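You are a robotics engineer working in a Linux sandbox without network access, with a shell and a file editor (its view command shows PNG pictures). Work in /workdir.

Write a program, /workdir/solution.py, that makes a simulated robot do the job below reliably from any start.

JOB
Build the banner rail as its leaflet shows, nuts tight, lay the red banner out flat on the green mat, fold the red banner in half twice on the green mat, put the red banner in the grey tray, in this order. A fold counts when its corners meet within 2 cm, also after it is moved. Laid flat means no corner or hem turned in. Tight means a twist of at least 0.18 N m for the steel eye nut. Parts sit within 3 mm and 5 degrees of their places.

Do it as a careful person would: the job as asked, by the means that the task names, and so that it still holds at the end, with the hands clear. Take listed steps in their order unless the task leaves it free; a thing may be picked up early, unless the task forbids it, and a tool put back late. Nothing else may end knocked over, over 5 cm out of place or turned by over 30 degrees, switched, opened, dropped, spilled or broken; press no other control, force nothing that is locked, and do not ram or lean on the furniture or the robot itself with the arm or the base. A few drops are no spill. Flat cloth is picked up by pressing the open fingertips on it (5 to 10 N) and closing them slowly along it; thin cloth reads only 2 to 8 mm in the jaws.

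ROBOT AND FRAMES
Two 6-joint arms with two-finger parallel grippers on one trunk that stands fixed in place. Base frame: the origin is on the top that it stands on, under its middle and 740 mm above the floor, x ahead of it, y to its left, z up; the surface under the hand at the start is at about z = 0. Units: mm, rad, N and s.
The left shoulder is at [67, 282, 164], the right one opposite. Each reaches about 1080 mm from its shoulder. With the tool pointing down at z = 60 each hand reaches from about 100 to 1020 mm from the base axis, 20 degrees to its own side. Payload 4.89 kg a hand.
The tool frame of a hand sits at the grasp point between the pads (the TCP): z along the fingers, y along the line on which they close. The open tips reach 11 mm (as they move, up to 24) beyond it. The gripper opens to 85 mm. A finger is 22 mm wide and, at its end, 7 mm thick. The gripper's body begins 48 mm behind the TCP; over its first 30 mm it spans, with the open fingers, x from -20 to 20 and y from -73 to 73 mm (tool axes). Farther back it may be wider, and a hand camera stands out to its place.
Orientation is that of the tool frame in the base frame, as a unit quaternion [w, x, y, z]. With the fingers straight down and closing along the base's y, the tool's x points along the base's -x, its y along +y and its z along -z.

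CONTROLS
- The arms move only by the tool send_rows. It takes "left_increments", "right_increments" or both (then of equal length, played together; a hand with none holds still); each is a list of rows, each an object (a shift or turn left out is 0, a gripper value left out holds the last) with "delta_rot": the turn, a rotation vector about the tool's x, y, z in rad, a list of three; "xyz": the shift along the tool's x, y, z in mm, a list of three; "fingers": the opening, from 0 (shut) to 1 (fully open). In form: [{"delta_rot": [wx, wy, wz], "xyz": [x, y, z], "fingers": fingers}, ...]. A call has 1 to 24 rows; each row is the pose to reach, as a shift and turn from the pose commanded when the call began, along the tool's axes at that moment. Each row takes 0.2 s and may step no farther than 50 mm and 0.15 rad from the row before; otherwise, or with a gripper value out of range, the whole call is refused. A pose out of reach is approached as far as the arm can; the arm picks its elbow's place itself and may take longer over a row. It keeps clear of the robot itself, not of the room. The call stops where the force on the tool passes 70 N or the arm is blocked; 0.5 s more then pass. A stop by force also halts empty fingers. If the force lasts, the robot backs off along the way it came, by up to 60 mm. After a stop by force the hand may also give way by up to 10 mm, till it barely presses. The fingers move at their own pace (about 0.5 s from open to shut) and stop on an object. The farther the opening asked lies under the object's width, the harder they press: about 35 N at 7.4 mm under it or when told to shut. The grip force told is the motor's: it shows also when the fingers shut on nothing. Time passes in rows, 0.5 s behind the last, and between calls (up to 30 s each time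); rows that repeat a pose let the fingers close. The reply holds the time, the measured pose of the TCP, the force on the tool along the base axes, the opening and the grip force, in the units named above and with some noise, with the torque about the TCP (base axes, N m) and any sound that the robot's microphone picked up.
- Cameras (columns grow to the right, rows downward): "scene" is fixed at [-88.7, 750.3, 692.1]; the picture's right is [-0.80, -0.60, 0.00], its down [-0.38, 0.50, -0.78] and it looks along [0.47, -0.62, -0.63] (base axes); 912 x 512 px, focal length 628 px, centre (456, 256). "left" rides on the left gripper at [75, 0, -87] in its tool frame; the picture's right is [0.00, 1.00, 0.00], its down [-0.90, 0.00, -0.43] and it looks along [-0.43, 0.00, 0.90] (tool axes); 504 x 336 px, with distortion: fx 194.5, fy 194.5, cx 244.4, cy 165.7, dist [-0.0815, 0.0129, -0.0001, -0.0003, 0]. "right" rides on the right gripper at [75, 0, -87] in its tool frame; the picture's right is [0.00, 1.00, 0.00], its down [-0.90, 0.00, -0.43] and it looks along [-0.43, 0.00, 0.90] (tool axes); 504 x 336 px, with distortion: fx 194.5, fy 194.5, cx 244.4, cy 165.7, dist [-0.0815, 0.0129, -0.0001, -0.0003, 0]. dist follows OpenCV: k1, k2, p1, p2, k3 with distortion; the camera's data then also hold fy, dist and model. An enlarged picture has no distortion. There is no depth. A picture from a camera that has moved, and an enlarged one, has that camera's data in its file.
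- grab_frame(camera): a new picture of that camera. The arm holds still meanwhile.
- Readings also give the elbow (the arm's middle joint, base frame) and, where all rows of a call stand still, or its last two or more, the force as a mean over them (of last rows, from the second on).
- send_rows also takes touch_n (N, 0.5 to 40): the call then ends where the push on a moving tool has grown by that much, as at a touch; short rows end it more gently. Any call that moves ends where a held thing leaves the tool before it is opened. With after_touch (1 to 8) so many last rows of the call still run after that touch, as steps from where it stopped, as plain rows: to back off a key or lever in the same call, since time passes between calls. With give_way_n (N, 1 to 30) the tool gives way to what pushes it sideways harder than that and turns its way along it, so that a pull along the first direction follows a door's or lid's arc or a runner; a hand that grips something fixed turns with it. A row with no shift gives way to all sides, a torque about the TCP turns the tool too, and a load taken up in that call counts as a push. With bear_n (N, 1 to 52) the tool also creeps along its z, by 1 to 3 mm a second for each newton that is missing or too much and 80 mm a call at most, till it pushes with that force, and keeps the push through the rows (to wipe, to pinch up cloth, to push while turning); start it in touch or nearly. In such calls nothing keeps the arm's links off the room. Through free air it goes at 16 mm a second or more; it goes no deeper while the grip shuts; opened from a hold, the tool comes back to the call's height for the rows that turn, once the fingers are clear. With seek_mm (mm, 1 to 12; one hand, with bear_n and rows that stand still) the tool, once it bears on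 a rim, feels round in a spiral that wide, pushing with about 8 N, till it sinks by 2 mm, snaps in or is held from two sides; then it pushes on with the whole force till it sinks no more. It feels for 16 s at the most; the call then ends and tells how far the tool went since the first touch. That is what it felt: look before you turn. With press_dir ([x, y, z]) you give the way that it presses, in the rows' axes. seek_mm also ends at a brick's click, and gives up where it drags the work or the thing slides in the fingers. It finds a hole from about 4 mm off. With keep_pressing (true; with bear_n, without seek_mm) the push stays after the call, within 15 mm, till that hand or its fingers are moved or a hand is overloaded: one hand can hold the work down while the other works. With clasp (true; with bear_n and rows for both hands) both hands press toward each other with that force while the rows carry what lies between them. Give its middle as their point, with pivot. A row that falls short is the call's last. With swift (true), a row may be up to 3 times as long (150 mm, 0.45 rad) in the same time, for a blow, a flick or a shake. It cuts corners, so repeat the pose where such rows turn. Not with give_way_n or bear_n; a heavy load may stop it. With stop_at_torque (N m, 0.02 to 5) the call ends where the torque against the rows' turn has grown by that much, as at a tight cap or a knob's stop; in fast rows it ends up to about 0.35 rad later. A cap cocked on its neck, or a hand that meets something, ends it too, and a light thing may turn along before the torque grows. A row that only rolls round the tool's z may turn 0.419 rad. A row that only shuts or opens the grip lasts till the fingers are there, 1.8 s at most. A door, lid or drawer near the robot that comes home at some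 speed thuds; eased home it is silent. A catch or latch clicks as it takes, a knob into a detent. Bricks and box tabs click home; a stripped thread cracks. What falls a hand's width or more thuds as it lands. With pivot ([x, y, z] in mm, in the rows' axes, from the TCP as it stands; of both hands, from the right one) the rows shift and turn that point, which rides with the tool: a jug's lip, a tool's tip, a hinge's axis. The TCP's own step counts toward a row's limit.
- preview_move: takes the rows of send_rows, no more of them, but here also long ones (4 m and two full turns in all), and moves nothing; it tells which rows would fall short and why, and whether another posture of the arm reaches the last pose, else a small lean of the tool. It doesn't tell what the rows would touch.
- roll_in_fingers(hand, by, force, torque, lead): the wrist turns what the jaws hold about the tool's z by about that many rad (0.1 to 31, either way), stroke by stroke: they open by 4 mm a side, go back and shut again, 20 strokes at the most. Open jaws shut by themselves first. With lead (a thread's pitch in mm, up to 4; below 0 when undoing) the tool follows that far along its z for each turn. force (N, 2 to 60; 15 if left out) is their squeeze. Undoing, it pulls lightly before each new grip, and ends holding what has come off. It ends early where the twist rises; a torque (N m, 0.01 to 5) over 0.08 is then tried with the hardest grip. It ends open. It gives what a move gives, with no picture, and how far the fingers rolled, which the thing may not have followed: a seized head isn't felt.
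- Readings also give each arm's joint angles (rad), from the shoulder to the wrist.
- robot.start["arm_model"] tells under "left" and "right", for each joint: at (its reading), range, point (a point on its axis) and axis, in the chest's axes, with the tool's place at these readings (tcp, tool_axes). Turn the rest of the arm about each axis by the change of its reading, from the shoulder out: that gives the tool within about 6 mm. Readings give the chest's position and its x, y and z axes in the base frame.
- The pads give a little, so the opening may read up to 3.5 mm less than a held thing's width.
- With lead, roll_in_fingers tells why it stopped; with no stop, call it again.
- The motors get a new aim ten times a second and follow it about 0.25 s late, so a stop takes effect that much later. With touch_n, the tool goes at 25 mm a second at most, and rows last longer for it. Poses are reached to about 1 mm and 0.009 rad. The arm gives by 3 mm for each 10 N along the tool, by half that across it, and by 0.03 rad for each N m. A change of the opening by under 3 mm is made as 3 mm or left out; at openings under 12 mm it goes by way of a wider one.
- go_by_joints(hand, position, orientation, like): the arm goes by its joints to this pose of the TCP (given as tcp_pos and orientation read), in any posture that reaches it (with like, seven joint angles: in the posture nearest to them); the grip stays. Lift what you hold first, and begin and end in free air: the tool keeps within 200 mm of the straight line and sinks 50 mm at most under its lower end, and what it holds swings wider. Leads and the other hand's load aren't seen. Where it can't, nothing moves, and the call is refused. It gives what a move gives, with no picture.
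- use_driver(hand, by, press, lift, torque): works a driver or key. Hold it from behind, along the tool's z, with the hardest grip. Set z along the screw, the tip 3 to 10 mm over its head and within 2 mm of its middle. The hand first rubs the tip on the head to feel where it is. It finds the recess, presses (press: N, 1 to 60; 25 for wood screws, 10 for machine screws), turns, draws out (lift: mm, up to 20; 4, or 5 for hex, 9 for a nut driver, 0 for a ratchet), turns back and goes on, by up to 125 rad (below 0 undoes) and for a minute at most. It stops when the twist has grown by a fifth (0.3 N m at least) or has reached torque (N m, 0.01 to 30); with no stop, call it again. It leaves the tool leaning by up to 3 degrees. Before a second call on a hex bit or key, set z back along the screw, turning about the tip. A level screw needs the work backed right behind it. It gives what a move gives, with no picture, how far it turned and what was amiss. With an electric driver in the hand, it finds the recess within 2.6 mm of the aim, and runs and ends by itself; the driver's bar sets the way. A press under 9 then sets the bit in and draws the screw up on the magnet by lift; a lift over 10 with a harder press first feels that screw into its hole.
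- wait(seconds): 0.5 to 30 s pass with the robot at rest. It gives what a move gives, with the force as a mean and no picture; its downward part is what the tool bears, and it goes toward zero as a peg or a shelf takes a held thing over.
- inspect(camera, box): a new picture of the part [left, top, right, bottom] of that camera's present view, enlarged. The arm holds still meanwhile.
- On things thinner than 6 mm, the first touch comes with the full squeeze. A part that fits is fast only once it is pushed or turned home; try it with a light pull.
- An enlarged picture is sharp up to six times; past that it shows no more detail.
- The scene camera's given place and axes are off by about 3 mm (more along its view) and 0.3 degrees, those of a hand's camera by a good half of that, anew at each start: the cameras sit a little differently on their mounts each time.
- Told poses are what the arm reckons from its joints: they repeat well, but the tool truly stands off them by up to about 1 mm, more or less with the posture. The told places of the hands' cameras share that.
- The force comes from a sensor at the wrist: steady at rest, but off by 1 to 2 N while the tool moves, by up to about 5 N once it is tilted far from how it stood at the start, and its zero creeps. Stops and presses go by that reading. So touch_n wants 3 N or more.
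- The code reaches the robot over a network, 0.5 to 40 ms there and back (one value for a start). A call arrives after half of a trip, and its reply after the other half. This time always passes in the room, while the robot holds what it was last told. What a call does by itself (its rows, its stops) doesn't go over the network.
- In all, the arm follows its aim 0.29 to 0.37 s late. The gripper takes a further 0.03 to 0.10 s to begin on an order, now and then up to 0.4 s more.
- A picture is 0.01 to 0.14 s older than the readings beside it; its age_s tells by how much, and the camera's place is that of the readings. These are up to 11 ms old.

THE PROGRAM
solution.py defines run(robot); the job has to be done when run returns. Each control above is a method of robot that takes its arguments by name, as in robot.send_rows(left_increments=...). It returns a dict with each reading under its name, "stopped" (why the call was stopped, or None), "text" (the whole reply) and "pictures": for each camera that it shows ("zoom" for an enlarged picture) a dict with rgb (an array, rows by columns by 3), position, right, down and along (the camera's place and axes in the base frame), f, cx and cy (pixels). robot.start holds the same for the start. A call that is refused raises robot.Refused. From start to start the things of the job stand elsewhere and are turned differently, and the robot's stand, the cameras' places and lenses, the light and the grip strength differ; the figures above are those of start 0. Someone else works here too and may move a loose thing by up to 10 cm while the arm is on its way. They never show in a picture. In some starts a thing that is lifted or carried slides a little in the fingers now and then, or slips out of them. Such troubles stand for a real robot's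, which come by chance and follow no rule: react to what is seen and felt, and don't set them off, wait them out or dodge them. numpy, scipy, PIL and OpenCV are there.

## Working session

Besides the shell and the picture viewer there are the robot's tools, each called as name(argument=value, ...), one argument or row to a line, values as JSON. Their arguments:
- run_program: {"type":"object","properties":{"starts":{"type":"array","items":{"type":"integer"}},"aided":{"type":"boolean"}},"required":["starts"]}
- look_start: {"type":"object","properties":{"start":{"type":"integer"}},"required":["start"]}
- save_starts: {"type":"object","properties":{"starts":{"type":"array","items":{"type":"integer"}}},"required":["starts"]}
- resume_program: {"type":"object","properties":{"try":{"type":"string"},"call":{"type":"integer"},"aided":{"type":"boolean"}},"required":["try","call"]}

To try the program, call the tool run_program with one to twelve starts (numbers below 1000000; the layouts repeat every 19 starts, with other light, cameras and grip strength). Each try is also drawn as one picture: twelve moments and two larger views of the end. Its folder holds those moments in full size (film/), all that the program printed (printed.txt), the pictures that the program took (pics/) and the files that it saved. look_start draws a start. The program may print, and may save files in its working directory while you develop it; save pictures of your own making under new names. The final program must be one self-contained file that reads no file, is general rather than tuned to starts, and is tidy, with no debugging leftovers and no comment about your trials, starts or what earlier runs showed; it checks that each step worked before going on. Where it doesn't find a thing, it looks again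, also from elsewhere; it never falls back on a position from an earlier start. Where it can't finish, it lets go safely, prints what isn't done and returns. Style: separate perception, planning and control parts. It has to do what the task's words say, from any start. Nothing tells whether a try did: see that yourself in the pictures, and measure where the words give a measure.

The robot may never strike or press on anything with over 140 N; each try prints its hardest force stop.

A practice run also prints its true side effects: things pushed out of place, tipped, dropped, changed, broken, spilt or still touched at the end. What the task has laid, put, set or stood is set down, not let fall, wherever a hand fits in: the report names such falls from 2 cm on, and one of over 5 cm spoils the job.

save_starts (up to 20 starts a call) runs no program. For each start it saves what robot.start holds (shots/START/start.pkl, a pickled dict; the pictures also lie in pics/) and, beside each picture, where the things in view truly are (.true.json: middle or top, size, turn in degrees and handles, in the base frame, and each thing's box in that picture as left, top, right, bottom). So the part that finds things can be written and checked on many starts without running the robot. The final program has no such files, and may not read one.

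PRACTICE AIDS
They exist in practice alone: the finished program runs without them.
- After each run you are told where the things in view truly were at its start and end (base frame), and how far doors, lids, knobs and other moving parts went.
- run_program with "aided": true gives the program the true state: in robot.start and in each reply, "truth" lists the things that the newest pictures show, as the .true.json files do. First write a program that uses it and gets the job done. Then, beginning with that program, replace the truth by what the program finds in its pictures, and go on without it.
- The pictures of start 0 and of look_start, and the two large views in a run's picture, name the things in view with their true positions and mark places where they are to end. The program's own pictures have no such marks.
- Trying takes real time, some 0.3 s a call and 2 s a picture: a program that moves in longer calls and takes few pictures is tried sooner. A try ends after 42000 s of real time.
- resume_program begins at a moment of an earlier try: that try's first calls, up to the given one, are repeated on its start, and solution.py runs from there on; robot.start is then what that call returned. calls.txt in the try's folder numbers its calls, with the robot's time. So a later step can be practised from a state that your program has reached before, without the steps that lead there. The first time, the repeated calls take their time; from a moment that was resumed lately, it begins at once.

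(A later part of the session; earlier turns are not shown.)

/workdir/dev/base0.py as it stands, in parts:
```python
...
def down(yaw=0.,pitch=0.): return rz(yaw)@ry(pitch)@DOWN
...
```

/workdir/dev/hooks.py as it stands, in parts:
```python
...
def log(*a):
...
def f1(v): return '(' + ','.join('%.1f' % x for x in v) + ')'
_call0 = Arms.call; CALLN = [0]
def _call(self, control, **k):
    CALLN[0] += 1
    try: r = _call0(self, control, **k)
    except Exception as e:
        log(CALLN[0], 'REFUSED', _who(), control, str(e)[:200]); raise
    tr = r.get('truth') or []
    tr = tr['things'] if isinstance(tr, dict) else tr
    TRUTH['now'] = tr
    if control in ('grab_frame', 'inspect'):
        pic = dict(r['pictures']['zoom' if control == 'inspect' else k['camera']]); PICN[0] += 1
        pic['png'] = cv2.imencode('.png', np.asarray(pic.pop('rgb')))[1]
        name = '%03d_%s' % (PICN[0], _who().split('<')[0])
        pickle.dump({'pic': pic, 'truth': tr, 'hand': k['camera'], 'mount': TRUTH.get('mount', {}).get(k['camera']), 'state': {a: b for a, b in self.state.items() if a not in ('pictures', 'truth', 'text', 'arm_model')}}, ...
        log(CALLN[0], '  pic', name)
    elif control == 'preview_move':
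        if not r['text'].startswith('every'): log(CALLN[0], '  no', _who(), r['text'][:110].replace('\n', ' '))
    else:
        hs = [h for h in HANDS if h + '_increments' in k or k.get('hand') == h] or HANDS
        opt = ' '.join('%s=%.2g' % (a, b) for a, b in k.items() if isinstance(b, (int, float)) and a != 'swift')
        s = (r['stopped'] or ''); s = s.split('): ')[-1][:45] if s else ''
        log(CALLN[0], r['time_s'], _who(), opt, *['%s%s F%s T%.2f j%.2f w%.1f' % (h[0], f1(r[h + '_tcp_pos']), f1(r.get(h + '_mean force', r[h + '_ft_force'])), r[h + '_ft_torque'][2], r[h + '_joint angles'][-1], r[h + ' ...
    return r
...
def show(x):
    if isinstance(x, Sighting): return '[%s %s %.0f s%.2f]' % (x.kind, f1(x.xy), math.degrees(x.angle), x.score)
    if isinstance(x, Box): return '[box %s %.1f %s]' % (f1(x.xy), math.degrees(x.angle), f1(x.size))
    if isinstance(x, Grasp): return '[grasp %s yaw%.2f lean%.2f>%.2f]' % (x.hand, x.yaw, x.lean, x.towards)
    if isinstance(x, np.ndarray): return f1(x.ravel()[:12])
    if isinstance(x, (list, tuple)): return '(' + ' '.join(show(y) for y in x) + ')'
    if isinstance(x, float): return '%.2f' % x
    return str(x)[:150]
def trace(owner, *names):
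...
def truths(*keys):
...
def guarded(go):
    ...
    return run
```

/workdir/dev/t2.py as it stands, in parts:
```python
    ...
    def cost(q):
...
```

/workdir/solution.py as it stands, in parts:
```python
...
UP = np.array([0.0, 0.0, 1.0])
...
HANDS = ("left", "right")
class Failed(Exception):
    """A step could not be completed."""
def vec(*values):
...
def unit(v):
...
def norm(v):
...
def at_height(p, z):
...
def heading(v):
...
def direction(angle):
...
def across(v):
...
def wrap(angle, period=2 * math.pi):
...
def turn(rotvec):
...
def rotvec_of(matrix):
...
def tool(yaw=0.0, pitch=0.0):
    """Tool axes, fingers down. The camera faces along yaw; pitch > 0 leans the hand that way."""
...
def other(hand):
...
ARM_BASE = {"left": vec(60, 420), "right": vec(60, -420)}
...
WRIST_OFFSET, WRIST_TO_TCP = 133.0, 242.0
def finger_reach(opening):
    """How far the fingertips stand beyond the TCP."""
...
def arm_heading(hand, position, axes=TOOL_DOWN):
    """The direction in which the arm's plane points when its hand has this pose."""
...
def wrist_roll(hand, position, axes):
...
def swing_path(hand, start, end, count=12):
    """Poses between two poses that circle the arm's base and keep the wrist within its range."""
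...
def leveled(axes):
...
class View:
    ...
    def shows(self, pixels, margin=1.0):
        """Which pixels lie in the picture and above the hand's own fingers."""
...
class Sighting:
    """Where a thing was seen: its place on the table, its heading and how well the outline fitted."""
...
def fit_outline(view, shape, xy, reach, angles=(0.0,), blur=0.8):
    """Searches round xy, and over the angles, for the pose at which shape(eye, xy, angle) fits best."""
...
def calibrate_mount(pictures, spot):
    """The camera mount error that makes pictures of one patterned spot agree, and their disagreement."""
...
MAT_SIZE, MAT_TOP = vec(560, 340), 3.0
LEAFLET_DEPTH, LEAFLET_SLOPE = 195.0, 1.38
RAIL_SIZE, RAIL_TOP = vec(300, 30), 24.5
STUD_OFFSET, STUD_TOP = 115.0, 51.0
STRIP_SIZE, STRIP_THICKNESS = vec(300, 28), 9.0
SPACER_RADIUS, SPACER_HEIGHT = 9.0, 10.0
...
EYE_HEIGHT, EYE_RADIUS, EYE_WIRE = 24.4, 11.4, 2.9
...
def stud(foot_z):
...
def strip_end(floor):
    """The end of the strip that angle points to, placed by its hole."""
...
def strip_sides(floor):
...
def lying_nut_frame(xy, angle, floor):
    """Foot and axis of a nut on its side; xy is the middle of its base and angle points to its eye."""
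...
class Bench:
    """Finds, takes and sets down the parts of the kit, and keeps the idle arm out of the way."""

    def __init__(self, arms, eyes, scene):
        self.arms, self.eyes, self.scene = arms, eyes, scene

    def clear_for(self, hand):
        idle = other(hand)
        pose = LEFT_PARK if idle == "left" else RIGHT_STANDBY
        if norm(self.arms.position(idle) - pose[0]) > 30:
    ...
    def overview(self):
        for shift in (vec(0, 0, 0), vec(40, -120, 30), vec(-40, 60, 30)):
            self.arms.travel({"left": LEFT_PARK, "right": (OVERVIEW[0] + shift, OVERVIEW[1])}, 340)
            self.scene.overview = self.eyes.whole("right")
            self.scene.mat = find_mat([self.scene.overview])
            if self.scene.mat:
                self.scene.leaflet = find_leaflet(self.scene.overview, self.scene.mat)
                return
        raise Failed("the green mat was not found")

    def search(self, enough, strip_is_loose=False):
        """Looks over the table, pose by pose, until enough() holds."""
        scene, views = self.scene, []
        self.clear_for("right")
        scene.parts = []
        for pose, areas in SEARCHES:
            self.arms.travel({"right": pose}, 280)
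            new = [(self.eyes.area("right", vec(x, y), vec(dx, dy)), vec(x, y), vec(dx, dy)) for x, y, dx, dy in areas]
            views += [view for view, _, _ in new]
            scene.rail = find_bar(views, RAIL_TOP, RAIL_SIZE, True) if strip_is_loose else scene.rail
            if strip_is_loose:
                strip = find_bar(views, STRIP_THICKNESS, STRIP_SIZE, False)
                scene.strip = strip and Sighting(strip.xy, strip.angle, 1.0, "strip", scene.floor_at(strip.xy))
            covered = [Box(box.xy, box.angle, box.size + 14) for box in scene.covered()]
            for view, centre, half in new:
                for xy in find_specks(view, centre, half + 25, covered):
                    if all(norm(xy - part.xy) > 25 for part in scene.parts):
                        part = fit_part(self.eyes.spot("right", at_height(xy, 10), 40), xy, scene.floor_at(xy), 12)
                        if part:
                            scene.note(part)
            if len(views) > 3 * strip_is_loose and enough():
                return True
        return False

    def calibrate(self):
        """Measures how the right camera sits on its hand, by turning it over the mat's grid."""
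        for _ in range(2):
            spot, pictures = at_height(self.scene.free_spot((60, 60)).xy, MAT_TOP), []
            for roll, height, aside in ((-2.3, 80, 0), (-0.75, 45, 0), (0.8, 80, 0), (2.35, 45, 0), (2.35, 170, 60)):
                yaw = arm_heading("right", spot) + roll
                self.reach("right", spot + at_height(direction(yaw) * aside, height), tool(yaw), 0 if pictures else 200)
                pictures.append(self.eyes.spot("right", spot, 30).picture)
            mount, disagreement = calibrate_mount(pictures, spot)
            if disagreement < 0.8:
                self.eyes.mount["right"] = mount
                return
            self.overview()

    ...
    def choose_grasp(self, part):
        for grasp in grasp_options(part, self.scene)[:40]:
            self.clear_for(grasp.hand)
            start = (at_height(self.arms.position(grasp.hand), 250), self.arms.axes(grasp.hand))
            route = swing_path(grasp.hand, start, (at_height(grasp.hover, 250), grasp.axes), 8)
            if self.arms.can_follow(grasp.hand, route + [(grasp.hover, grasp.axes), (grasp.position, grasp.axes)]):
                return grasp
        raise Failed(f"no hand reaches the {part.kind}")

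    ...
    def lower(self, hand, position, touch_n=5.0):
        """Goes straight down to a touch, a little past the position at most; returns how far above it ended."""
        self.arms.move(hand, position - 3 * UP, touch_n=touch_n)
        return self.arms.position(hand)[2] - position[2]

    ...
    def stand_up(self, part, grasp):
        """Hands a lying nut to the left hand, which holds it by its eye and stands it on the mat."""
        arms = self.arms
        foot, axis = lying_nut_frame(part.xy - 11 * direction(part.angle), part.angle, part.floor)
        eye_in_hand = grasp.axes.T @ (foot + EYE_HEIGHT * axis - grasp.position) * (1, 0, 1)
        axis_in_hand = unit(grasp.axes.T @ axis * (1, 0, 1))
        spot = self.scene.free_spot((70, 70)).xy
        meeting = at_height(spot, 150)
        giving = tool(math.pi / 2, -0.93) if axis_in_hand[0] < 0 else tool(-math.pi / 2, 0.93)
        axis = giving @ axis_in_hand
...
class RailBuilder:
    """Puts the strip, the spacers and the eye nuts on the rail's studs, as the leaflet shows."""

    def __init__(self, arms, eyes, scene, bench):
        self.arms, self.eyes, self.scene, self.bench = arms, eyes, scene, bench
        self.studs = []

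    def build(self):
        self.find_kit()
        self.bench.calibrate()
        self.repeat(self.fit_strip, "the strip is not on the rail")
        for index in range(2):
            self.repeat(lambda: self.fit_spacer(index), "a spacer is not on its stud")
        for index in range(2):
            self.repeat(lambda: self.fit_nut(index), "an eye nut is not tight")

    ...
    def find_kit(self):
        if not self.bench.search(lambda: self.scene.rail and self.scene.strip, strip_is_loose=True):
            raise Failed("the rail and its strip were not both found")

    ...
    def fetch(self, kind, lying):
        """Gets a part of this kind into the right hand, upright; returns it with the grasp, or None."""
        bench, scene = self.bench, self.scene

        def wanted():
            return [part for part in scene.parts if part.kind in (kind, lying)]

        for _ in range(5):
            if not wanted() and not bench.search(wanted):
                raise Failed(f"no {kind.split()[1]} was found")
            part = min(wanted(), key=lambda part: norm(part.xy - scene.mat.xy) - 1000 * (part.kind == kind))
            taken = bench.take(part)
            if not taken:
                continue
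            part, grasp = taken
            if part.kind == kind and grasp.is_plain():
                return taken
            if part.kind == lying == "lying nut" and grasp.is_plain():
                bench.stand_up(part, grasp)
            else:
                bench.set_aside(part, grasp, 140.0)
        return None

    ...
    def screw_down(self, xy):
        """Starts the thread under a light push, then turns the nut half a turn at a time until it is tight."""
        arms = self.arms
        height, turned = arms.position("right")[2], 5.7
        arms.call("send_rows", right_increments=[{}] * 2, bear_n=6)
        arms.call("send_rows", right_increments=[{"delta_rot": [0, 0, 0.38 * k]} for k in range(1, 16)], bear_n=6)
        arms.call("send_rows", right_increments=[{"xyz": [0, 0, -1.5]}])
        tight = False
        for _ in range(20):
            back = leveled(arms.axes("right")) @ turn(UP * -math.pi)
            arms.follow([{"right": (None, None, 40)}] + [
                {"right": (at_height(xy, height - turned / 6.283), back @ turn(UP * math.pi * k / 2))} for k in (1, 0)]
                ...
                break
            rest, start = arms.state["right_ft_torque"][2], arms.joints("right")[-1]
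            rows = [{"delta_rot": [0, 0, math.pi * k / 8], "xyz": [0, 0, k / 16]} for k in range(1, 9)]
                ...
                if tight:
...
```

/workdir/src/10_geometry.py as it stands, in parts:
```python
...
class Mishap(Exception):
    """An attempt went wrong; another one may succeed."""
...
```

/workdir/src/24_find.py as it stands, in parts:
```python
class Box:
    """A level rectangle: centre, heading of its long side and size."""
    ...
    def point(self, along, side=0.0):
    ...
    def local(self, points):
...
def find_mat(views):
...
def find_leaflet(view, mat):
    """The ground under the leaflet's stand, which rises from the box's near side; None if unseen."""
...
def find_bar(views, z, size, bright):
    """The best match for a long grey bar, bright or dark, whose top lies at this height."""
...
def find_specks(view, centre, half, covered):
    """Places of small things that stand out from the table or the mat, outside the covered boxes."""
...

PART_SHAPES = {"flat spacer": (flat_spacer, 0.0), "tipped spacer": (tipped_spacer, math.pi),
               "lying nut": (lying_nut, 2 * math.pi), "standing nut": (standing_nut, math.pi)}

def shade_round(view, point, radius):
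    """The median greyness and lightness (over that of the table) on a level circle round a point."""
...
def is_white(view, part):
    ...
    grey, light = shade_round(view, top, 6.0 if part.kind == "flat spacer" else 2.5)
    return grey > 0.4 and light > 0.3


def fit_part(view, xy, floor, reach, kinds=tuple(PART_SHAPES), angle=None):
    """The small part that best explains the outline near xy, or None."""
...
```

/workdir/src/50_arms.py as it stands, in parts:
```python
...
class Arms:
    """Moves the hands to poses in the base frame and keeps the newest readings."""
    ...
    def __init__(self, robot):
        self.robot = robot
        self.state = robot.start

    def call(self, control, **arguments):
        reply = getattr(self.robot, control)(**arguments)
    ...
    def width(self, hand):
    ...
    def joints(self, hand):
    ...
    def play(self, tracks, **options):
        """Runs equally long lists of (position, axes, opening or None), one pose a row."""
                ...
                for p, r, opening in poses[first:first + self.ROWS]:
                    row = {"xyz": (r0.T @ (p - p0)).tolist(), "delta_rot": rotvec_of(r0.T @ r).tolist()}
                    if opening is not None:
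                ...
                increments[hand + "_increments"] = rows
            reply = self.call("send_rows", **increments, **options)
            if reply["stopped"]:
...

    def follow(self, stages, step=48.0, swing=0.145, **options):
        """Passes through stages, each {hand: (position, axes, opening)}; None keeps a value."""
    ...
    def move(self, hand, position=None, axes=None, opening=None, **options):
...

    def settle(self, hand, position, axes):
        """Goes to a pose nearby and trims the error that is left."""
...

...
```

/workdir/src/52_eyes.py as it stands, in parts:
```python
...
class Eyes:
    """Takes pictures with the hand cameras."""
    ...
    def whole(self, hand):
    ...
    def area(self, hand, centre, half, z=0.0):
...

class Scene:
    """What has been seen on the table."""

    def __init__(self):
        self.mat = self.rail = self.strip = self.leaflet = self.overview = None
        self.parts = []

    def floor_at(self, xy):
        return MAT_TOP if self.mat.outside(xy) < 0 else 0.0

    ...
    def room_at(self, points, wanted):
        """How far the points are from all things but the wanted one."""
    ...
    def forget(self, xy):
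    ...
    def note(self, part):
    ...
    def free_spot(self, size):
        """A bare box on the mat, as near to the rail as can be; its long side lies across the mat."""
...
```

```bash
cd /workdir && sed -i 's/return grey > 0.4 and light > 0.3$/return grey > 0.4 and light > 0.35/' src/24_find.py && cat > src/40_grasps.py <<'E'

# ======================================================================================
# Planning: routes, and grasps for the rigid parts
# ======================================================================================

HAND_CORNERS = np.array([(x, s * y, z) for s in (-1, 1) for x, y, z in (
    (20, 73, -48), (-20, 73, -48), (100, 25, -70), (45, 45, -110), (-45, 45, -110))], float)

# A way to hold a part: where along it and how high, the hand's turn to it, the width there, the
# opening with which the fingers come down, and how far their tips stay above the floor.
Hold = namedtuple("Hold", "offset height turn width opening tips")
HOLDS = {"strip": [Hold(0, 7, 0, 28, 42, 2)],
         "flat spacer": [Hold(0, 7, 0, 18, 30, 2)],
         "tipped spacer": [Hold(0, 7, 0, 18, 30, 2)],
         "lying nut": [Hold(-16.5, 12, 0, 22, 31, 2), Hold(10, 6, 0, 28.6, 37, 1.2), Hold(1, 4, math.pi / 2, 40, 48, 0.6)],
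         "standing nut": [Hold(0, EYE_HEIGHT, 0, 6, 24, 17)]}


def fingertip_corners(opening):
    return np.array([(x, s * (opening / 2 + y), finger_reach(opening))
                     for s in (-1, 1) for x in (-11, 0, 11) for y in (0, 7)], float)


def leaflet_clearance(leaflet, position, axes, opening=50.0):
    """How far the hand stays from the leaflet's slope."""
    if leaflet is None:
        return 100.0
    points = position + np.vstack([HAND_CORNERS, fingertip_corners(opening)]) @ axes.T
    along, side = leaflet.local(points).T
    slope = LEAFLET_SLOPE * np.minimum(LEAFLET_DEPTH / 2 - side, LEAFLET_DEPTH)
    over = (points[:, 2] - slope) / math.hypot(1, LEAFLET_SLOPE)
    return float(np.maximum(over, np.abs(along) - leaflet.size[0] / 2).min())


def plan_route(hand, start, goal, clearance, leaflet):
    """Poses from start to goal: up and away from the other arm's base, round the own one, and down."""
    ends = []
    for p, r in (start, goal):
        away = p[:2] - ARM_BASE[other(hand)]
        gate = ARM_BASE[other(hand)] + unit(away) * max(norm(away), 230.0)
        ends.append((at_height(gate if p[2] < clearance else p, max(p[2], clearance)), r))
    swing = [ends[0]] + swing_path(hand, *ends)
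    lifted = [(p + UP * 1.7 * max(0.0, 25 - leaflet_clearance(leaflet, p, r)), r) for p, r in swing]
    return [start] + lifted + [goal]


def leaned(axes, towards, angle):
    return turn(at_height(across(direction(towards)), 0) * angle) @ axes


def reach_margin(hand, position, axes):
    """How far a pose lies within the ring round the arm's base in which the wrist can be."""
    radius = norm((position - WRIST_TO_TCP * axes[:, 2])[:2] - ARM_BASE[hand])
    return min(radius - 268.0, 903.0 - radius)


class Grasp:
    """A way to take a part: yaw is the hand's heading before it leans by lean toward the heading towards."""

    def __init__(self, part, hold, hand, yaw, towards=0.0, lean=0.0):
        self.part, self.hold, self.hand, self.yaw, self.towards, self.lean = part, hold, hand, yaw, towards, lean
        self.axes = leaned(tool(yaw), towards, lean)
        corners = np.vstack([fingertip_corners(hold.opening), fingertip_corners(hold.width)]) @ self.axes.T
        aim = at_height(part.xy + hold.offset * direction(part.angle), part.floor + hold.height)
        back = (part.floor + hold.tips - corners[:, 2].min() - aim[2]) / self.axes[2, 2]
        self.position = aim + self.axes[:, 2] * back
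        self.hover = self.position - 55 * self.axes[:, 2]

    def renewed(self, part):
        """The same grasp for a new sighting of the part."""
        turned = 0.0 if part.kind == "flat spacer" else wrap(part.angle - self.part.angle, math.pi)
        return Grasp(part, self.hold, self.hand, self.yaw + turned, self.towards + turned, self.lean)

    def is_plain(self):
        return self.hand == "right" and self.lean == 0 and self.hold is HOLDS[self.part.kind][0]

    def resembles(self, grasp):
        return (self.hand == grasp.hand and norm(self.position - grasp.position) < 8
                and abs(math.sin(self.yaw - grasp.yaw)) < 0.3)


def grasp_cost(grasp, scene):
    tips = grasp.position + fingertip_corners(grasp.hold.opening) @ grasp.axes.T
    room = scene.room_at(tips, grasp.part)
    body = grasp.position + HAND_CORNERS @ grasp.axes.T
    crowded = max(0.0, 130.0 - np.linalg.norm(body[:, :2] - ARM_BASE[other(grasp.hand)], axis=1).min())
    posts = [(post - grasp.position) @ grasp.axes for post in scene.posts]
    return (4 * grasp.lean + 2.6 * (grasp.hand == "left") + (not grasp.is_plain())
            + 1.5 * HOLDS[grasp.part.kind].index(grasp.hold)
            + 0.1 * abs(wrist_roll(grasp.hand, grasp.position, grasp.axes))
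            + 0.3 * max(0.0, 6.0 - room) + 6 * (room < 0) + 0.01 * crowded
            + 6 * sum(abs(x) < 40 and abs(y) < 85 and z < -42 for x, y, z in posts)
            + 2 * sum(grasp.resembles(missed) for missed in scene.missed))


def leans_for(part, hand, yaw):
    """The leans (towards, angle) worth trying for a grasp."""
    if part.kind == "tipped spacer":
        return [(yaw, 0.45), (yaw + math.pi, 0.45)]
    ways = [yaw, yaw + math.pi]
    if part.kind == "lying nut":
        ways += [heading(part.xy - ARM_BASE["left"]), heading(ARM_BASE[hand] - part.xy)]
    return [(0.0, 0.0)] + [(towards, lean) for towards in ways for lean in (0.2, 0.35, 0.5)
                           if lean < 0.4 or abs(math.sin(towards - yaw)) < 0.7]


def grasp_options(part, scene):
    """Grasps of a part that look reachable, the best first."""
    if part.kind == "flat spacer":
        yaws = heading(part.xy - ARM_BASE["left"]) + np.arange(12) * math.pi / 6
    else:
        yaws = part.angle + vec(0, math.pi)
    grasps = [Grasp(part, hold, hand, yaw, *lean) for hold in HOLDS[part.kind] for hand in HANDS
              for yaw in yaws + hold.turn for lean in leans_for(part, hand, yaw)]
    return sorted((grasp for grasp in grasps
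                   if reach_margin(grasp.hand, grasp.position, grasp.axes) > 0
                   and abs(wrist_roll(grasp.hand, grasp.position, grasp.axes)) < 2.9
                   and leaflet_clearance(scene.leaflet, grasp.position, grasp.axes, grasp.hold.opening) > 6),
                  key=lambda grasp: grasp_cost(grasp, scene))
E
python - <<'E'
p='/workdir/src/50_arms.py'; s=open(p).read()
a=s.index('    def settle('); 
s=s[:a]+'''    def route(self, hand, goal, clearance):
        return plan_route(hand, (self.position(hand), self.axes(hand)), goal, clearance, self.leaflet)

    def travel(self, goals, clearance=140.0, step=90.0, swing=0.3, opening=None):
        """Takes hands to {hand: (position, axes)} in arcs, no lower than clearance on the way."""
        routes = {hand: self.route(hand, goal, clearance) for hand, goal in goals.items()}
        costs = {hand: np.cumsum([0.0] + [
            max(norm(b[0] - a[0]) / step, norm(rotvec_of(a[1].T @ b[1])) / swing, 1e-4)
            for a, b in zip(route, route[1:])]) for hand, route in routes.items()}
        count = math.ceil(max(cost[-1] for cost in costs.values()) + 0.8)
        shares = np.cumsum([0.6] + [1.0] * (count - 2) + [0.6])[:count]
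        tracks = {}
        for hand, route in routes.items():
            marks = np.interp(shares / shares[-1] * costs[hand][-1], costs[hand], np.arange(len(route)))
            tracks[hand] = []
            for mark in marks:
                k = min(int(mark), len(route) - 2)
                (p0, r0), (p1, r1), part = route[k], route[k + 1], mark - k
                tracks[hand].append((p0 + (p1 - p0) * part, r0 @ turn(rotvec_of(r0.T @ r1) * part), opening))
        self.play(tracks, **({"swift": True} if step > 48 or swing > 0.145 else {}))
        for hand, goal in goals.items():
            self.expect_at(hand, goal[0])

    def expect_at(self, hand, position, tolerance=10.0):
        if norm(self.position(hand) - position) > tolerance:
            raise Mishap(f"the {hand} hand did not get where it was sent")

    def can_follow(self, hand, poses):
        p0, r0 = self.position(hand), self.axes(hand)
        rows = [{"xyz": (r0.T @ (p - p0)).tolist(), "delta_rot": rotvec_of(r0.T @ r).tolist()} for p, r in poses]
        return self.call("preview_move", **{hand + "_increments": rows})["text"].startswith("every row")
'''
s=s.replace('''        self.state = robot.start
''','''        self.state = robot.start
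        self.leaflet = None
''')
open(p,'w').write(s)

p='/workdir/src/52_eyes.py'; s=open(p).read()
s=s.replace('''        self.parts = []

''','''        self.parts, self.posts, self.missed = [], [], []

''',1)
s=s.replace('''    """What has been seen on the table."""
''','''    """What has been seen on the table; posts are the tops of mounted nuts, missed the grasps that failed."""
''')
s=s.replace('''class Scene:''','''PART_RADII = {"flat spacer": 9.0, "tipped spacer": 11.0, "lying nut": 20.0, "standing nut": 15.0}


class Scene:''')
open(p,'w').write(s)
E
cat > src/60_rail.py <<'E'

# ======================================================================================
# Control: handling the parts of the kit
# ======================================================================================

LEFT_PARK = (at_height(ARM_BASE["left"] + 480 * direction(2.25), 350), tool(2.25))
RIGHT_STANDBY = (vec(380, -330, 300), tool(0))
OVERVIEW = (vec(345, 0, 440), tool(0))
# Poses from which the table is searched, each with the areas (middle, half size) enlarged from there.
SEARCHES = (
    ((vec(450, 170, 360), tool(0)), ((380, 350, 105, 210), (560, 350, 105, 210), (430, -30, 160, 200))),
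    ((vec(230, 170, 360), tool(math.pi, -0.15)), ((210, 350, 105, 210), (30, 300, 105, 200), (140, -30, 160, 200))),
    ((vec(330, 260, 300), tool(math.pi / 2, -0.15)), ((160, 400, 180, 130), (480, 400, 180, 130), (330, 200, 250, 100))),
    ((vec(400, -300, 360), tool(0)), ((380, -300, 170, 250), (380, -600, 170, 150))),
)


class Bench:
    """Finds, takes and sets down the parts of the kit, and keeps the idle arm out of the way."""

    def __init__(self, arms, eyes, scene):
        self.arms, self.eyes, self.scene = arms, eyes, scene
        self.held = None

    def clear_for(self, hand):
        idle = other(hand)
        pose = LEFT_PARK if idle == "left" else RIGHT_STANDBY
        if norm(self.arms.position(idle) - pose[0]) > 30:
            self.arms.travel({idle: pose}, 200)

    def reach(self, hand, position, axes, clearance=140.0, **options):
        self.arms.travel({hand: (position, axes)}, clearance, **options)

    def overview(self):
        for shift in (vec(0, 0, 0), vec(40, -120, 30), vec(-40, 60, 30)):
            self.arms.travel({"left": LEFT_PARK, "right": (OVERVIEW[0] + shift, OVERVIEW[1])},
                             340 if self.scene.mat is None else 200)
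            view = self.eyes.whole("right")
            mat = find_mat([view])
            if mat:
                self.scene.overview, self.scene.mat = view, mat
                self.scene.leaflet = self.arms.leaflet = find_leaflet(view, mat)
                return
        raise Failed("the green mat was not found")

    def search(self, enough, strip_is_loose=False):
        """Looks over the table, pose by pose, until enough() holds."""
        scene, views = self.scene, []
        self.clear_for("right")
        scene.parts = []
        for pose, areas in SEARCHES:
            self.arms.travel({"right": pose}, 200)
            new = [(self.eyes.area("right", vec(x, y), vec(dx, dy)), vec(x, y), vec(dx, dy)) for x, y, dx, dy in areas]
            views += [view for view, _, _ in new]
            if strip_is_loose:
                scene.rail = find_bar(views, RAIL_TOP, RAIL_SIZE, True) or scene.rail
                strip = find_bar(views, STRIP_THICKNESS, STRIP_SIZE, False)
                scene.strip = strip and Sighting(strip.xy, strip.angle, 1.0, "strip", scene.floor_at(strip.xy))
            covered = [Box(box.xy, box.angle, box.size + 14) for box in scene.covered()]
            for view, centre, half in new:
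                for xy in find_specks(view, centre, half + 25, covered):
                    if all(norm(xy - part.xy) > 25 for part in scene.parts):
                        part = fit_part(self.eyes.spot("right", at_height(xy, 10), 40), xy, scene.floor_at(xy), 12)
                        if part:
                            scene.note(part)
            if len(views) > 3 * strip_is_loose and enough():
                return True
        return False

    def calibrate(self):
        """Measures how the right camera sits on its hand, by turning it over the mat's grid."""
        for _ in range(2):
            spot, pictures = at_height(self.scene.free_spot((60, 60)).xy, MAT_TOP), []
            for roll, height, aside in ((-2.3, 80, 0), (-0.75, 45, 0), (0.8, 80, 0), (2.35, 45, 0), (2.35, 170, 60)):
                yaw = arm_heading("right", spot) + roll
                self.reach("right", spot + at_height(direction(yaw) * aside, height), tool(yaw), 0 if pictures else 200)
                pictures.append(self.eyes.spot("right", spot, 30).picture)
            mount, disagreement = calibrate_mount(pictures, spot)
            if disagreement < 0.8:
                self.eyes.mount["right"] = mount
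                return
            self.overview()

    def look_down(self, point, radius):
        """A picture from close above with the right hand, which leans where it cannot stand upright."""
        self.clear_for("right")
        yaw = heading(point[:2] - ARM_BASE["right"])
        for yaw, pitch in ((0.0, 0.0), (yaw, -0.3), (yaw, -0.6)):
            axes = tool(yaw, pitch)
            position = point + at_height(direction(yaw) * 20, 0) - 75 * axes[:, 2]
            if reach_margin("right", position, axes) > 5 and norm(position[:2] - ARM_BASE["left"]) > 190:
                break
        self.reach("right", position, axes, 120)
        return self.eyes.spot("right", point, radius)

    def choose_grasp(self, part):
        for grasp in grasp_options(part, self.scene)[:60]:
            route = self.arms.route(grasp.hand, (grasp.hover, grasp.axes), 140.0)
            self.clear_for(grasp.hand)
            if self.arms.can_follow(grasp.hand, route[1:] + [(grasp.position, grasp.axes)]):
                return grasp
        self.scene.forget(part.xy)
        raise Mishap(f"no hand reaches the {part.kind}")

    def check_from_hover(self, grasp):
        """The part as seen from above the grasp."""
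        part = grasp.part
        view = self.eyes.spot(grasp.hand, at_height(part.xy, part.floor + 10), 38)
        if part.kind == "strip":
            seen = fit_outline(view, strip_sides(part.floor), part.xy, 6, part.angle + vec(-0.03, 0, 0.03))
            aside = abs((seen.xy - part.xy) @ across(direction(part.angle)))
            seen = part if seen.score > 0.3 and aside < (1.5 if grasp.is_plain() else 6) else None
        else:
            self.scene.forget(part.xy)
            seen = fit_part(view, part.xy, part.floor, 7, [part.kind], part.angle)
            if seen is None or seen.score < 0.5:
                seen = fit_part(view, part.xy, part.floor, 16)
            if seen:
                self.scene.note(seen)
        if seen is None:
            raise Mishap(f"the {part.kind} is no longer where it was seen")
        return seen

    def take(self, part):
        """Grips and lifts a part; returns the grasp."""
        for _ in range(3):
            grasp = self.choose_grasp(part)
            self.reach(grasp.hand, grasp.hover, grasp.axes, opening=grasp.hold.opening)
            seen = self.check_from_hover(grasp)
            if seen.kind == part.kind and norm(seen.xy - part.xy) < 10 and (
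                    part.kind == "flat spacer" or abs(math.sin(seen.angle - part.angle)) < 0.35):
                return self.grip(grasp.renewed(seen))
            part = seen
        raise Mishap(f"the {part.kind} looks different at each look")

    def grip(self, grasp):
        arms, hand = self.arms, grasp.hand
        arms.move(hand, grasp.position - 36 * grasp.axes[:, 2], grasp.axes)
        arms.move(hand, grasp.position, grasp.axes, touch_n=8)
        if norm(arms.position(hand) - grasp.position) < 3:
            arms.move(hand, opening=0)
            if self.holds(grasp):
                grasp.position, grasp.axes = arms.position(hand), arms.axes(hand)
                self.held = grasp
                self.scene.forget(grasp.part.xy)
                arms.move(hand, grasp.position + 8 * UP - 25 * grasp.axes[:, 2], step=20)
                self.expect_held()
                return grasp
        self.scene.missed.append(grasp)
        self.let_go(hand, grasp.hold.opening + 4)
        raise Mishap(f"the fingers missed the {grasp.part.kind}")

    def holds(self, grasp):
        return -3.6 < self.arms.width(grasp.hand) - grasp.hold.width < 1.5

    def expect_held(self):
        if not self.holds(self.held):
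            raise Mishap(f"the {self.held.part.kind} slipped")

    def lower(self, hand, position, touch_n=5.0):
        """Goes straight down to a touch, a little past the position at most; returns how far above it ended."""
        self.arms.move(hand, position - 3 * UP, touch_n=touch_n)
        return self.arms.position(hand)[2] - position[2]

    def let_go(self, hand, opening):
        self.arms.move(hand, opening=opening)
        self.arms.shift(hand, -50 * self.arms.axes(hand)[:, 2])
        if self.held and self.held.hand == hand:
            self.held = None

    def set_aside(self):
        """Puts the held part on a bare spot of the mat, turned so that the right hand takes it easily."""
        grasp = self.held
        part, hand = grasp.part, grasp.hand
        spot = self.scene.free_spot(STRIP_SIZE + 20 if part.kind == "strip" else (70, 70))
        turns = np.arange(0, 6, math.pi / 3) if part.kind == "flat spacer" else spot.angle - part.angle + vec(0, math.pi)
        poses = []
        for turned in turns:
            axes = turn(UP * turned) @ (leaned(grasp.axes, grasp.towards, -0.9) if part.kind == "tipped spacer" else grasp.axes)
            offset = axes @ grasp.axes.T @ (grasp.position - at_height(part.xy, part.floor + 7))
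            position = at_height(spot.xy, MAT_TOP + 7) + offset
            cramped = max(0.0, 30 - reach_margin(hand, position, axes))
            poses.append((abs(wrist_roll(hand, position, axes)) + cramped, turned, position, axes))
        _, turned, position, axes = min(poses, key=lambda pose: pose[0])
        self.clear_for(hand)
        self.reach(hand, position + 16 * UP, axes, 130 if self.scene.posts else 95, step=60)
        self.expect_held()
        self.lower(hand, position - 5 * UP, 4.0)
        placed = Sighting(spot.xy, part.angle + turned, 1.0, part.kind.replace("tipped", "flat"), MAT_TOP)
        if part.kind == "strip":
            self.scene.strip = placed
        else:
            self.scene.note(placed)
        self.let_go(hand, grasp.hold.opening + 6)

    def stand_up(self):
        """Hands a lying nut to the left hand, which holds it by its eye and stands it on the mat."""
        arms, grasp, part = self.arms, self.held, self.held.part
        foot, axis = lying_nut_frame(part.xy - 11 * direction(part.angle), part.angle, part.floor)
        eye_in_hand = grasp.axes.T @ (foot + EYE_HEIGHT * axis - grasp.position) * (1, 0, 1)
        axis_in_hand = unit(grasp.axes.T @ axis * (1, 0, 1))
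        spot = self.scene.free_spot((70, 70)).xy
        side = 1 if axis_in_hand[0] < 0 else -1
        giving = tool(side * math.pi / 2, -side * 0.93)
        axis = giving @ axis_in_hand
        taking = np.c_[-1 * vec(1, 0, 0), np.cross(axis, vec(1, 0, 0)), -axis]
        meeting = at_height(spot, 150)
        self.reach("right", meeting - giving @ eye_in_hand, giving, 140, step=70)
        self.expect_held()
        arms.travel({"left": (meeting + 75 * axis, taking)}, 300, opening=26)
        arms.move("left", arms.position("right") + arms.axes("right") @ eye_in_hand + 16 * axis, taking, step=25)
        arms.move("left", opening=0)
        taken = Grasp(Sighting(spot, 0.0, 1.0, "standing nut", MAT_TOP), HOLDS["standing nut"][0], "left", 0.0)
        if not self.holds(taken):
            self.let_go("left", 30)
            raise Mishap("the left hand missed the nut's eye")
        self.let_go("right", 40)
        self.held = taken
        arms.move("right", at_height(spot + vec(0, -260), 220), tool(side * math.pi / 2, -side * 0.3), step=70, swing=0.2)
        arms.move("left", taken.position + 12 * UP, taken.axes, step=35)
        self.expect_held()
        self.lower("left", taken.position - 10 * UP, 4.0)
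        self.scene.note(taken.part)
        self.let_go("left", 26)

    def recover(self):
        """After a mishap: sets down what is still held, and forgets places that may have changed."""
        arms, grasp = self.arms, self.held
        if grasp and self.holds(grasp):
            try:
                self.set_aside()
            except Mishap:
                self.lower(grasp.hand, at_height(arms.position(grasp.hand), 26), 4.0)
        if self.held:
            self.let_go(grasp.hand, grasp.hold.opening + 6)
            self.scene.parts = []


# ======================================================================================
# Control: building the rail
# ======================================================================================

STRIP_TOP = RAIL_TOP + STRIP_THICKNESS
SNUG_TORQUE, TIGHT_TORQUE = 0.12, 0.32


class RailBuilder:
    """Puts the strip, the spacers and the eye nuts on the rail's studs, as the leaflet shows."""

    def __init__(self, arms, eyes, scene, bench):
        self.arms, self.eyes, self.scene, self.bench = arms, eyes, scene, bench
        self.studs = []

    def build(self):
        self.find_kit()
        self.bench.calibrate()
        self.achieve(self.fit_strip, "the strip is not on the rail")
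        for index in range(2):
            self.achieve(lambda: self.fit_spacer(index), "a spacer is not on its stud")
        for index in range(2):
            self.achieve(lambda: self.fit_nut(index), "an eye nut is not tight")

    def achieve(self, step, complaint):
        """Repeats a step until it ends without a mishap."""
        for _ in range(8):
            try:
                return step()
            except Mishap as mishap:
                print("trying again:", mishap)
                self.bench.recover()
        raise Failed(complaint)

    def find_kit(self):
        if not self.bench.search(lambda: self.scene.rail and self.scene.strip, strip_is_loose=True):
            raise Failed("the rail and its strip were not both found")

    def look_at_stud(self, xy, foot):
        """Where the stud near xy stands, and whether the strip and a spacer are on it."""
        view = self.bench.look_down(at_height(xy, STUD_TOP - 10), 32)
        seen = fit_outline(view, stud(foot), xy, 9, blur=0.6)
        if seen.score < 0.25:
            raise Mishap("a stud was not seen")
        _, bar = shade_round(view, at_height(seen.xy + 22 * unit(self.scene.rail.xy - xy), STRIP_TOP), 4.0)
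        return seen.xy, bar < 0.22, is_white(view, Sighting(seen.xy, 0.0, 1.0, "flat spacer", STRIP_TOP))

    def measure_rail(self, foot):
        """Measures both studs; tells whether the strip lies on them."""
        looks = [self.look_at_stud(self.scene.rail.point(s * STUD_OFFSET), foot) for s in (-1, 1)]
        span = looks[1][0] - looks[0][0]
        if abs(norm(span) - 2 * STUD_OFFSET) > 2:
            raise Mishap("the studs were not seen clearly")
        self.studs = [look[0] for look in looks]
        self.scene.rail = Box(np.mean(self.studs, 0), heading(span), RAIL_SIZE)
        return all(look[1] for look in looks)

    def measure_strip(self):
        strip, holes = self.scene.strip, []
        for angle in (strip.angle, strip.angle + math.pi):
            hole = at_height(strip.xy + STUD_OFFSET * direction(angle), strip.floor + STRIP_THICKNESS)
            view = self.bench.look_down(hole, 43)
            holes.append(fit_outline(view, strip_end(strip.floor), hole[:2], 9, angle + vec(-0.04, 0, 0.04), 0.6))
        span = holes[0].xy - holes[1].xy
        if min(hole.score for hole in holes) < 0.25 or abs(norm(span) - 2 * STUD_OFFSET) > 2.5:
            raise Mishap("the strip's holes were not seen")
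        return Sighting((holes[0].xy + holes[1].xy) / 2, heading(span), 1.0, "strip", strip.floor)

    def fit_strip(self):
        bench, scene = self.bench, self.scene
        try:
            if not bench.choose_grasp(scene.strip).is_plain():
                bench.take(scene.strip)
                bench.set_aside()
            self.measure_rail(RAIL_TOP)
            grasp = bench.take(self.measure_strip())
            self.thread_on(scene.rail.xy, RAIL_TOP, wrap(scene.rail.angle - grasp.part.angle, math.pi))
            bench.let_go("right", grasp.hold.opening)
            if not self.measure_rail(STRIP_TOP):
                raise Mishap("the strip is not seen on the rail")
        except Mishap:
            bench.recover()
            self.find_kit()
            raise
        scene.strip = None

    def thread_on(self, xy, seat, turned):
        """Lowers the held part, turned by this angle, over the studs until its underside is at the seat."""
        arms, bench, grasp = self.arms, self.bench, self.bench.held
        offset = grasp.axes.T @ (at_height(grasp.part.xy, grasp.part.floor) - grasp.position) * (1, 0, 1)
        axes = turn(UP * turned) @ grasp.axes
        seated = at_height(xy, seat) - axes @ offset
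        above = seated + (STUD_TOP + 3 - seat) * UP
        bench.reach("right", above + 8 * UP, axes, above[2] + (40 if self.scene.posts else 15), step=60)
        arms.move("right", above, axes, step=12)
        bench.expect_held()
        if bench.lower("right", seated) > 1.3 and bench.holds(grasp):
            arms.call("send_rows", right_increments=[{}] * 3, bear_n=8, seek_mm=3)
        if not bench.holds(grasp) or abs(arms.position("right")[2] - seated[2]) > 1.5:
            arms.move("right", at_height(arms.position("right"), above[2] + 10), step=15)
            raise Mishap(f"the {grasp.part.kind} did not go on")

    def fetch(self, kind, lying):
        """Gets a part of this kind into the right hand, upright; returns the grasp."""
        bench, scene = self.bench, self.scene

        def wanted():
            return [part for part in scene.parts if part.kind in (kind, lying)]

        for _ in range(4):
            if not wanted() and not bench.search(wanted):
                raise Failed(f"no {kind.split()[1]} was found")
            grasp = bench.take(min(wanted(), key=lambda part: norm(part.xy - scene.mat.xy) - 1000 * (part.kind == kind)))
            if grasp.is_plain() and grasp.part.kind == kind:
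                return grasp
            if grasp.is_plain() and grasp.part.kind == "lying nut":
                bench.stand_up()
            else:
                bench.set_aside()
        raise Mishap(f"no {kind} is in the hand")

    def fit_spacer(self, index):
        if self.studs[index] is None:
            self.measure_rail(STRIP_TOP)
        grasp = self.fetch("flat spacer", "tipped spacer")
        self.thread_on(self.studs[index], STRIP_TOP, -grasp.yaw)
        self.bench.let_go("right", grasp.hold.opening)
        self.studs[index], _, has_spacer = self.look_at_stud(self.studs[index], STRIP_TOP + SPACER_HEIGHT)
        if not has_spacer:
            raise Mishap("the spacer is not seen on its stud")

    def fit_nut(self, index):
        xy = self.studs[index]
        grasp = self.fetch("standing nut", "lying nut")
        self.thread_on(xy, STUD_TOP - 2.2, arm_heading("right", at_height(xy, 90)) + 2.85 - grasp.yaw)
        self.screw_down(xy)
        self.scene.posts.append(at_height(xy, STRIP_TOP + SPACER_HEIGHT + EYE_HEIGHT + EYE_RADIUS + EYE_WIRE))

    def screw_down(self, xy):
        """Starts the thread under a light push, then turns the nut half a turn at a time until it is tight."""
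        arms = self.arms
        height, turned = arms.position("right")[2], 5.7
        arms.call("send_rows", right_increments=[{}] * 2, bear_n=6)
        arms.call("send_rows", right_increments=[{"delta_rot": [0, 0, 0.38 * k]} for k in range(1, 16)], bear_n=6)
        arms.call("send_rows", right_increments=[{"xyz": [0, 0, -1.5]}])
        tight = False
        for _ in range(20):
            back = leveled(arms.axes("right")) @ turn(UP * -math.pi)
            arms.follow([{"right": (None, None, 40)}] + [
                {"right": (at_height(xy, height - turned / 6.283), back @ turn(UP * math.pi * k / 2))} for k in (1, 0)]
                + [{"right": (None, None, 0)}], swing=0.42)
            if not 3 < arms.width("right") < 9:
                break
            rest, start = arms.state["right_ft_torque"][2], arms.joints("right")[-1]
            rows = [{"delta_rot": [0, 0, math.pi * k / 8], "xyz": [0, 0, k / 16]} for k in range(1, 9)]
            snug = arms.call("send_rows", right_increments=rows, stop_at_torque=SNUG_TORQUE)["stopped"]
            while snug and arms.joints("right")[-1] < 2.95:
                twist = arms.state["right_ft_torque"][2] - rest
                count = min(24, int((3.0 - arms.joints("right")[-1]) / 0.03))
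                tight = twist > TIGHT_TORQUE - 0.04
                if tight:
                    break
                rows = [{"delta_rot": [0, 0, 0.03 * k]} for k in range(1, count + 1)]
                if arms.call("send_rows", right_increments=rows, stop_at_torque=TIGHT_TORQUE - twist)["stopped"]:
                    tight = True
                    break
            turned += arms.joints("right")[-1] - start
            if tight:
                break
        self.bench.let_go("right", 40)
        if not tight:
            raise Mishap("the nut did not come tight")
E
python - <<'E'
p='/workdir/src/60_rail.py'; s=open(p).read()
s=s.replace('''        if self.studs[index] is None:
            self.measure_rail(STRIP_TOP)
''','')
open(p,'w').write(s)
p='/workdir/dev/hooks.py'; s=open(p).read()
s=s.replace("'[grasp %s yaw%.2f lean%.2f>%.2f]' % (x.hand, x.yaw, x.lean, x.towards)","'[grasp %s %s o%.0f yaw%.2f lean%.2f>%.2f]' % (x.part.kind, x.hand, x.hold.offset, x.yaw, x.lean, x.towards)")
s=s.replace("    CALLN[0] += 1\n","    CALLN[0] += 1\n    if self.state['time_s'] > LIMIT[0]: raise SystemError('dev time limit')\n")
s=s.replace("_call0 = Arms.call;","LIMIT = [420]\n_call0 = Arms.call;")
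s+='''
def print(*a, file=None):
    if file is None: log('   PRINT', *a)
    else: file.write(' '.join(map(str, a)) + '\\n')
'''
open(p,'w').write(s)
E
cat > dev/r1.py <<'E'
trace(None,'fit_part','find_bar','find_mat','find_leaflet','calibrate_mount')
trace(Bench,'choose_grasp','lower')
trace(Scene,'free_spot')
trace(RailBuilder,'fit_strip','fit_spacer','fit_nut','look_at_stud','measure_strip')
def go(robot):
    arms=Arms(robot); eyes=Eyes(arms); scene=Scene(); bench=Bench(arms,eyes,scene)
    bench.overview(); RailBuilder(arms,eyes,scene,bench).build(); log('DONE')
    arms.travel({'right':(at_height(scene.rail.xy,220),tool(math.pi/2))},200); eyes.area('right',scene.rail.xy,vec(160,60),40); truths('rail','strip','spacer','nut')
run=guarded(go)
E
cat > dev/build.sh <<'E'
#!/bin/sh
cd /workdir; cat src/*.py dev/hooks.py dev/$1.py > solution.py; python -c "import solution" && python -m pyflakes solution.py 2>/dev/null | grep -v "imported but\|redefinition" | head
E
chmod +x dev/build.sh; dev/build.sh r1
cat > dev/st.py <<'E'
import sys,glob,re
for R in sorted(glob.glob('/workdir/runs/%s_start*'%sys.argv[1]),key=lambda r:int(r.split('start')[1])):
    try: L=open(R+'/log.txt').read().splitlines()
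    except Exception: continue
    out=[];t='0';n='0'
    for l in L:
        m=re.match(r'(\d+) ([\d.]+) ',l)
        if m: n,t=m.groups()
        if re.match(r'   = (fit_strip|fit_spacer|fit_nut|STEP)',l): out.append(l.split()[1].replace('fit_','')+'@'+t.split('.')[0])
        elif 'PRINT' in l: out.append('{%s:%s}'%(n,l.split('PRINT ')[1].replace('trying again: ','')[:60]))
        elif l.startswith(('DONE','real')): out.append(l[:9])
        elif re.match(r'[\w.]*(Error|Failed|Mishap|Refused)\b',l): out.append('!!'+n+' '+l[:150])
    print(R.split('start')[1],' '.join(out))
E
```

```text
(no output)
```

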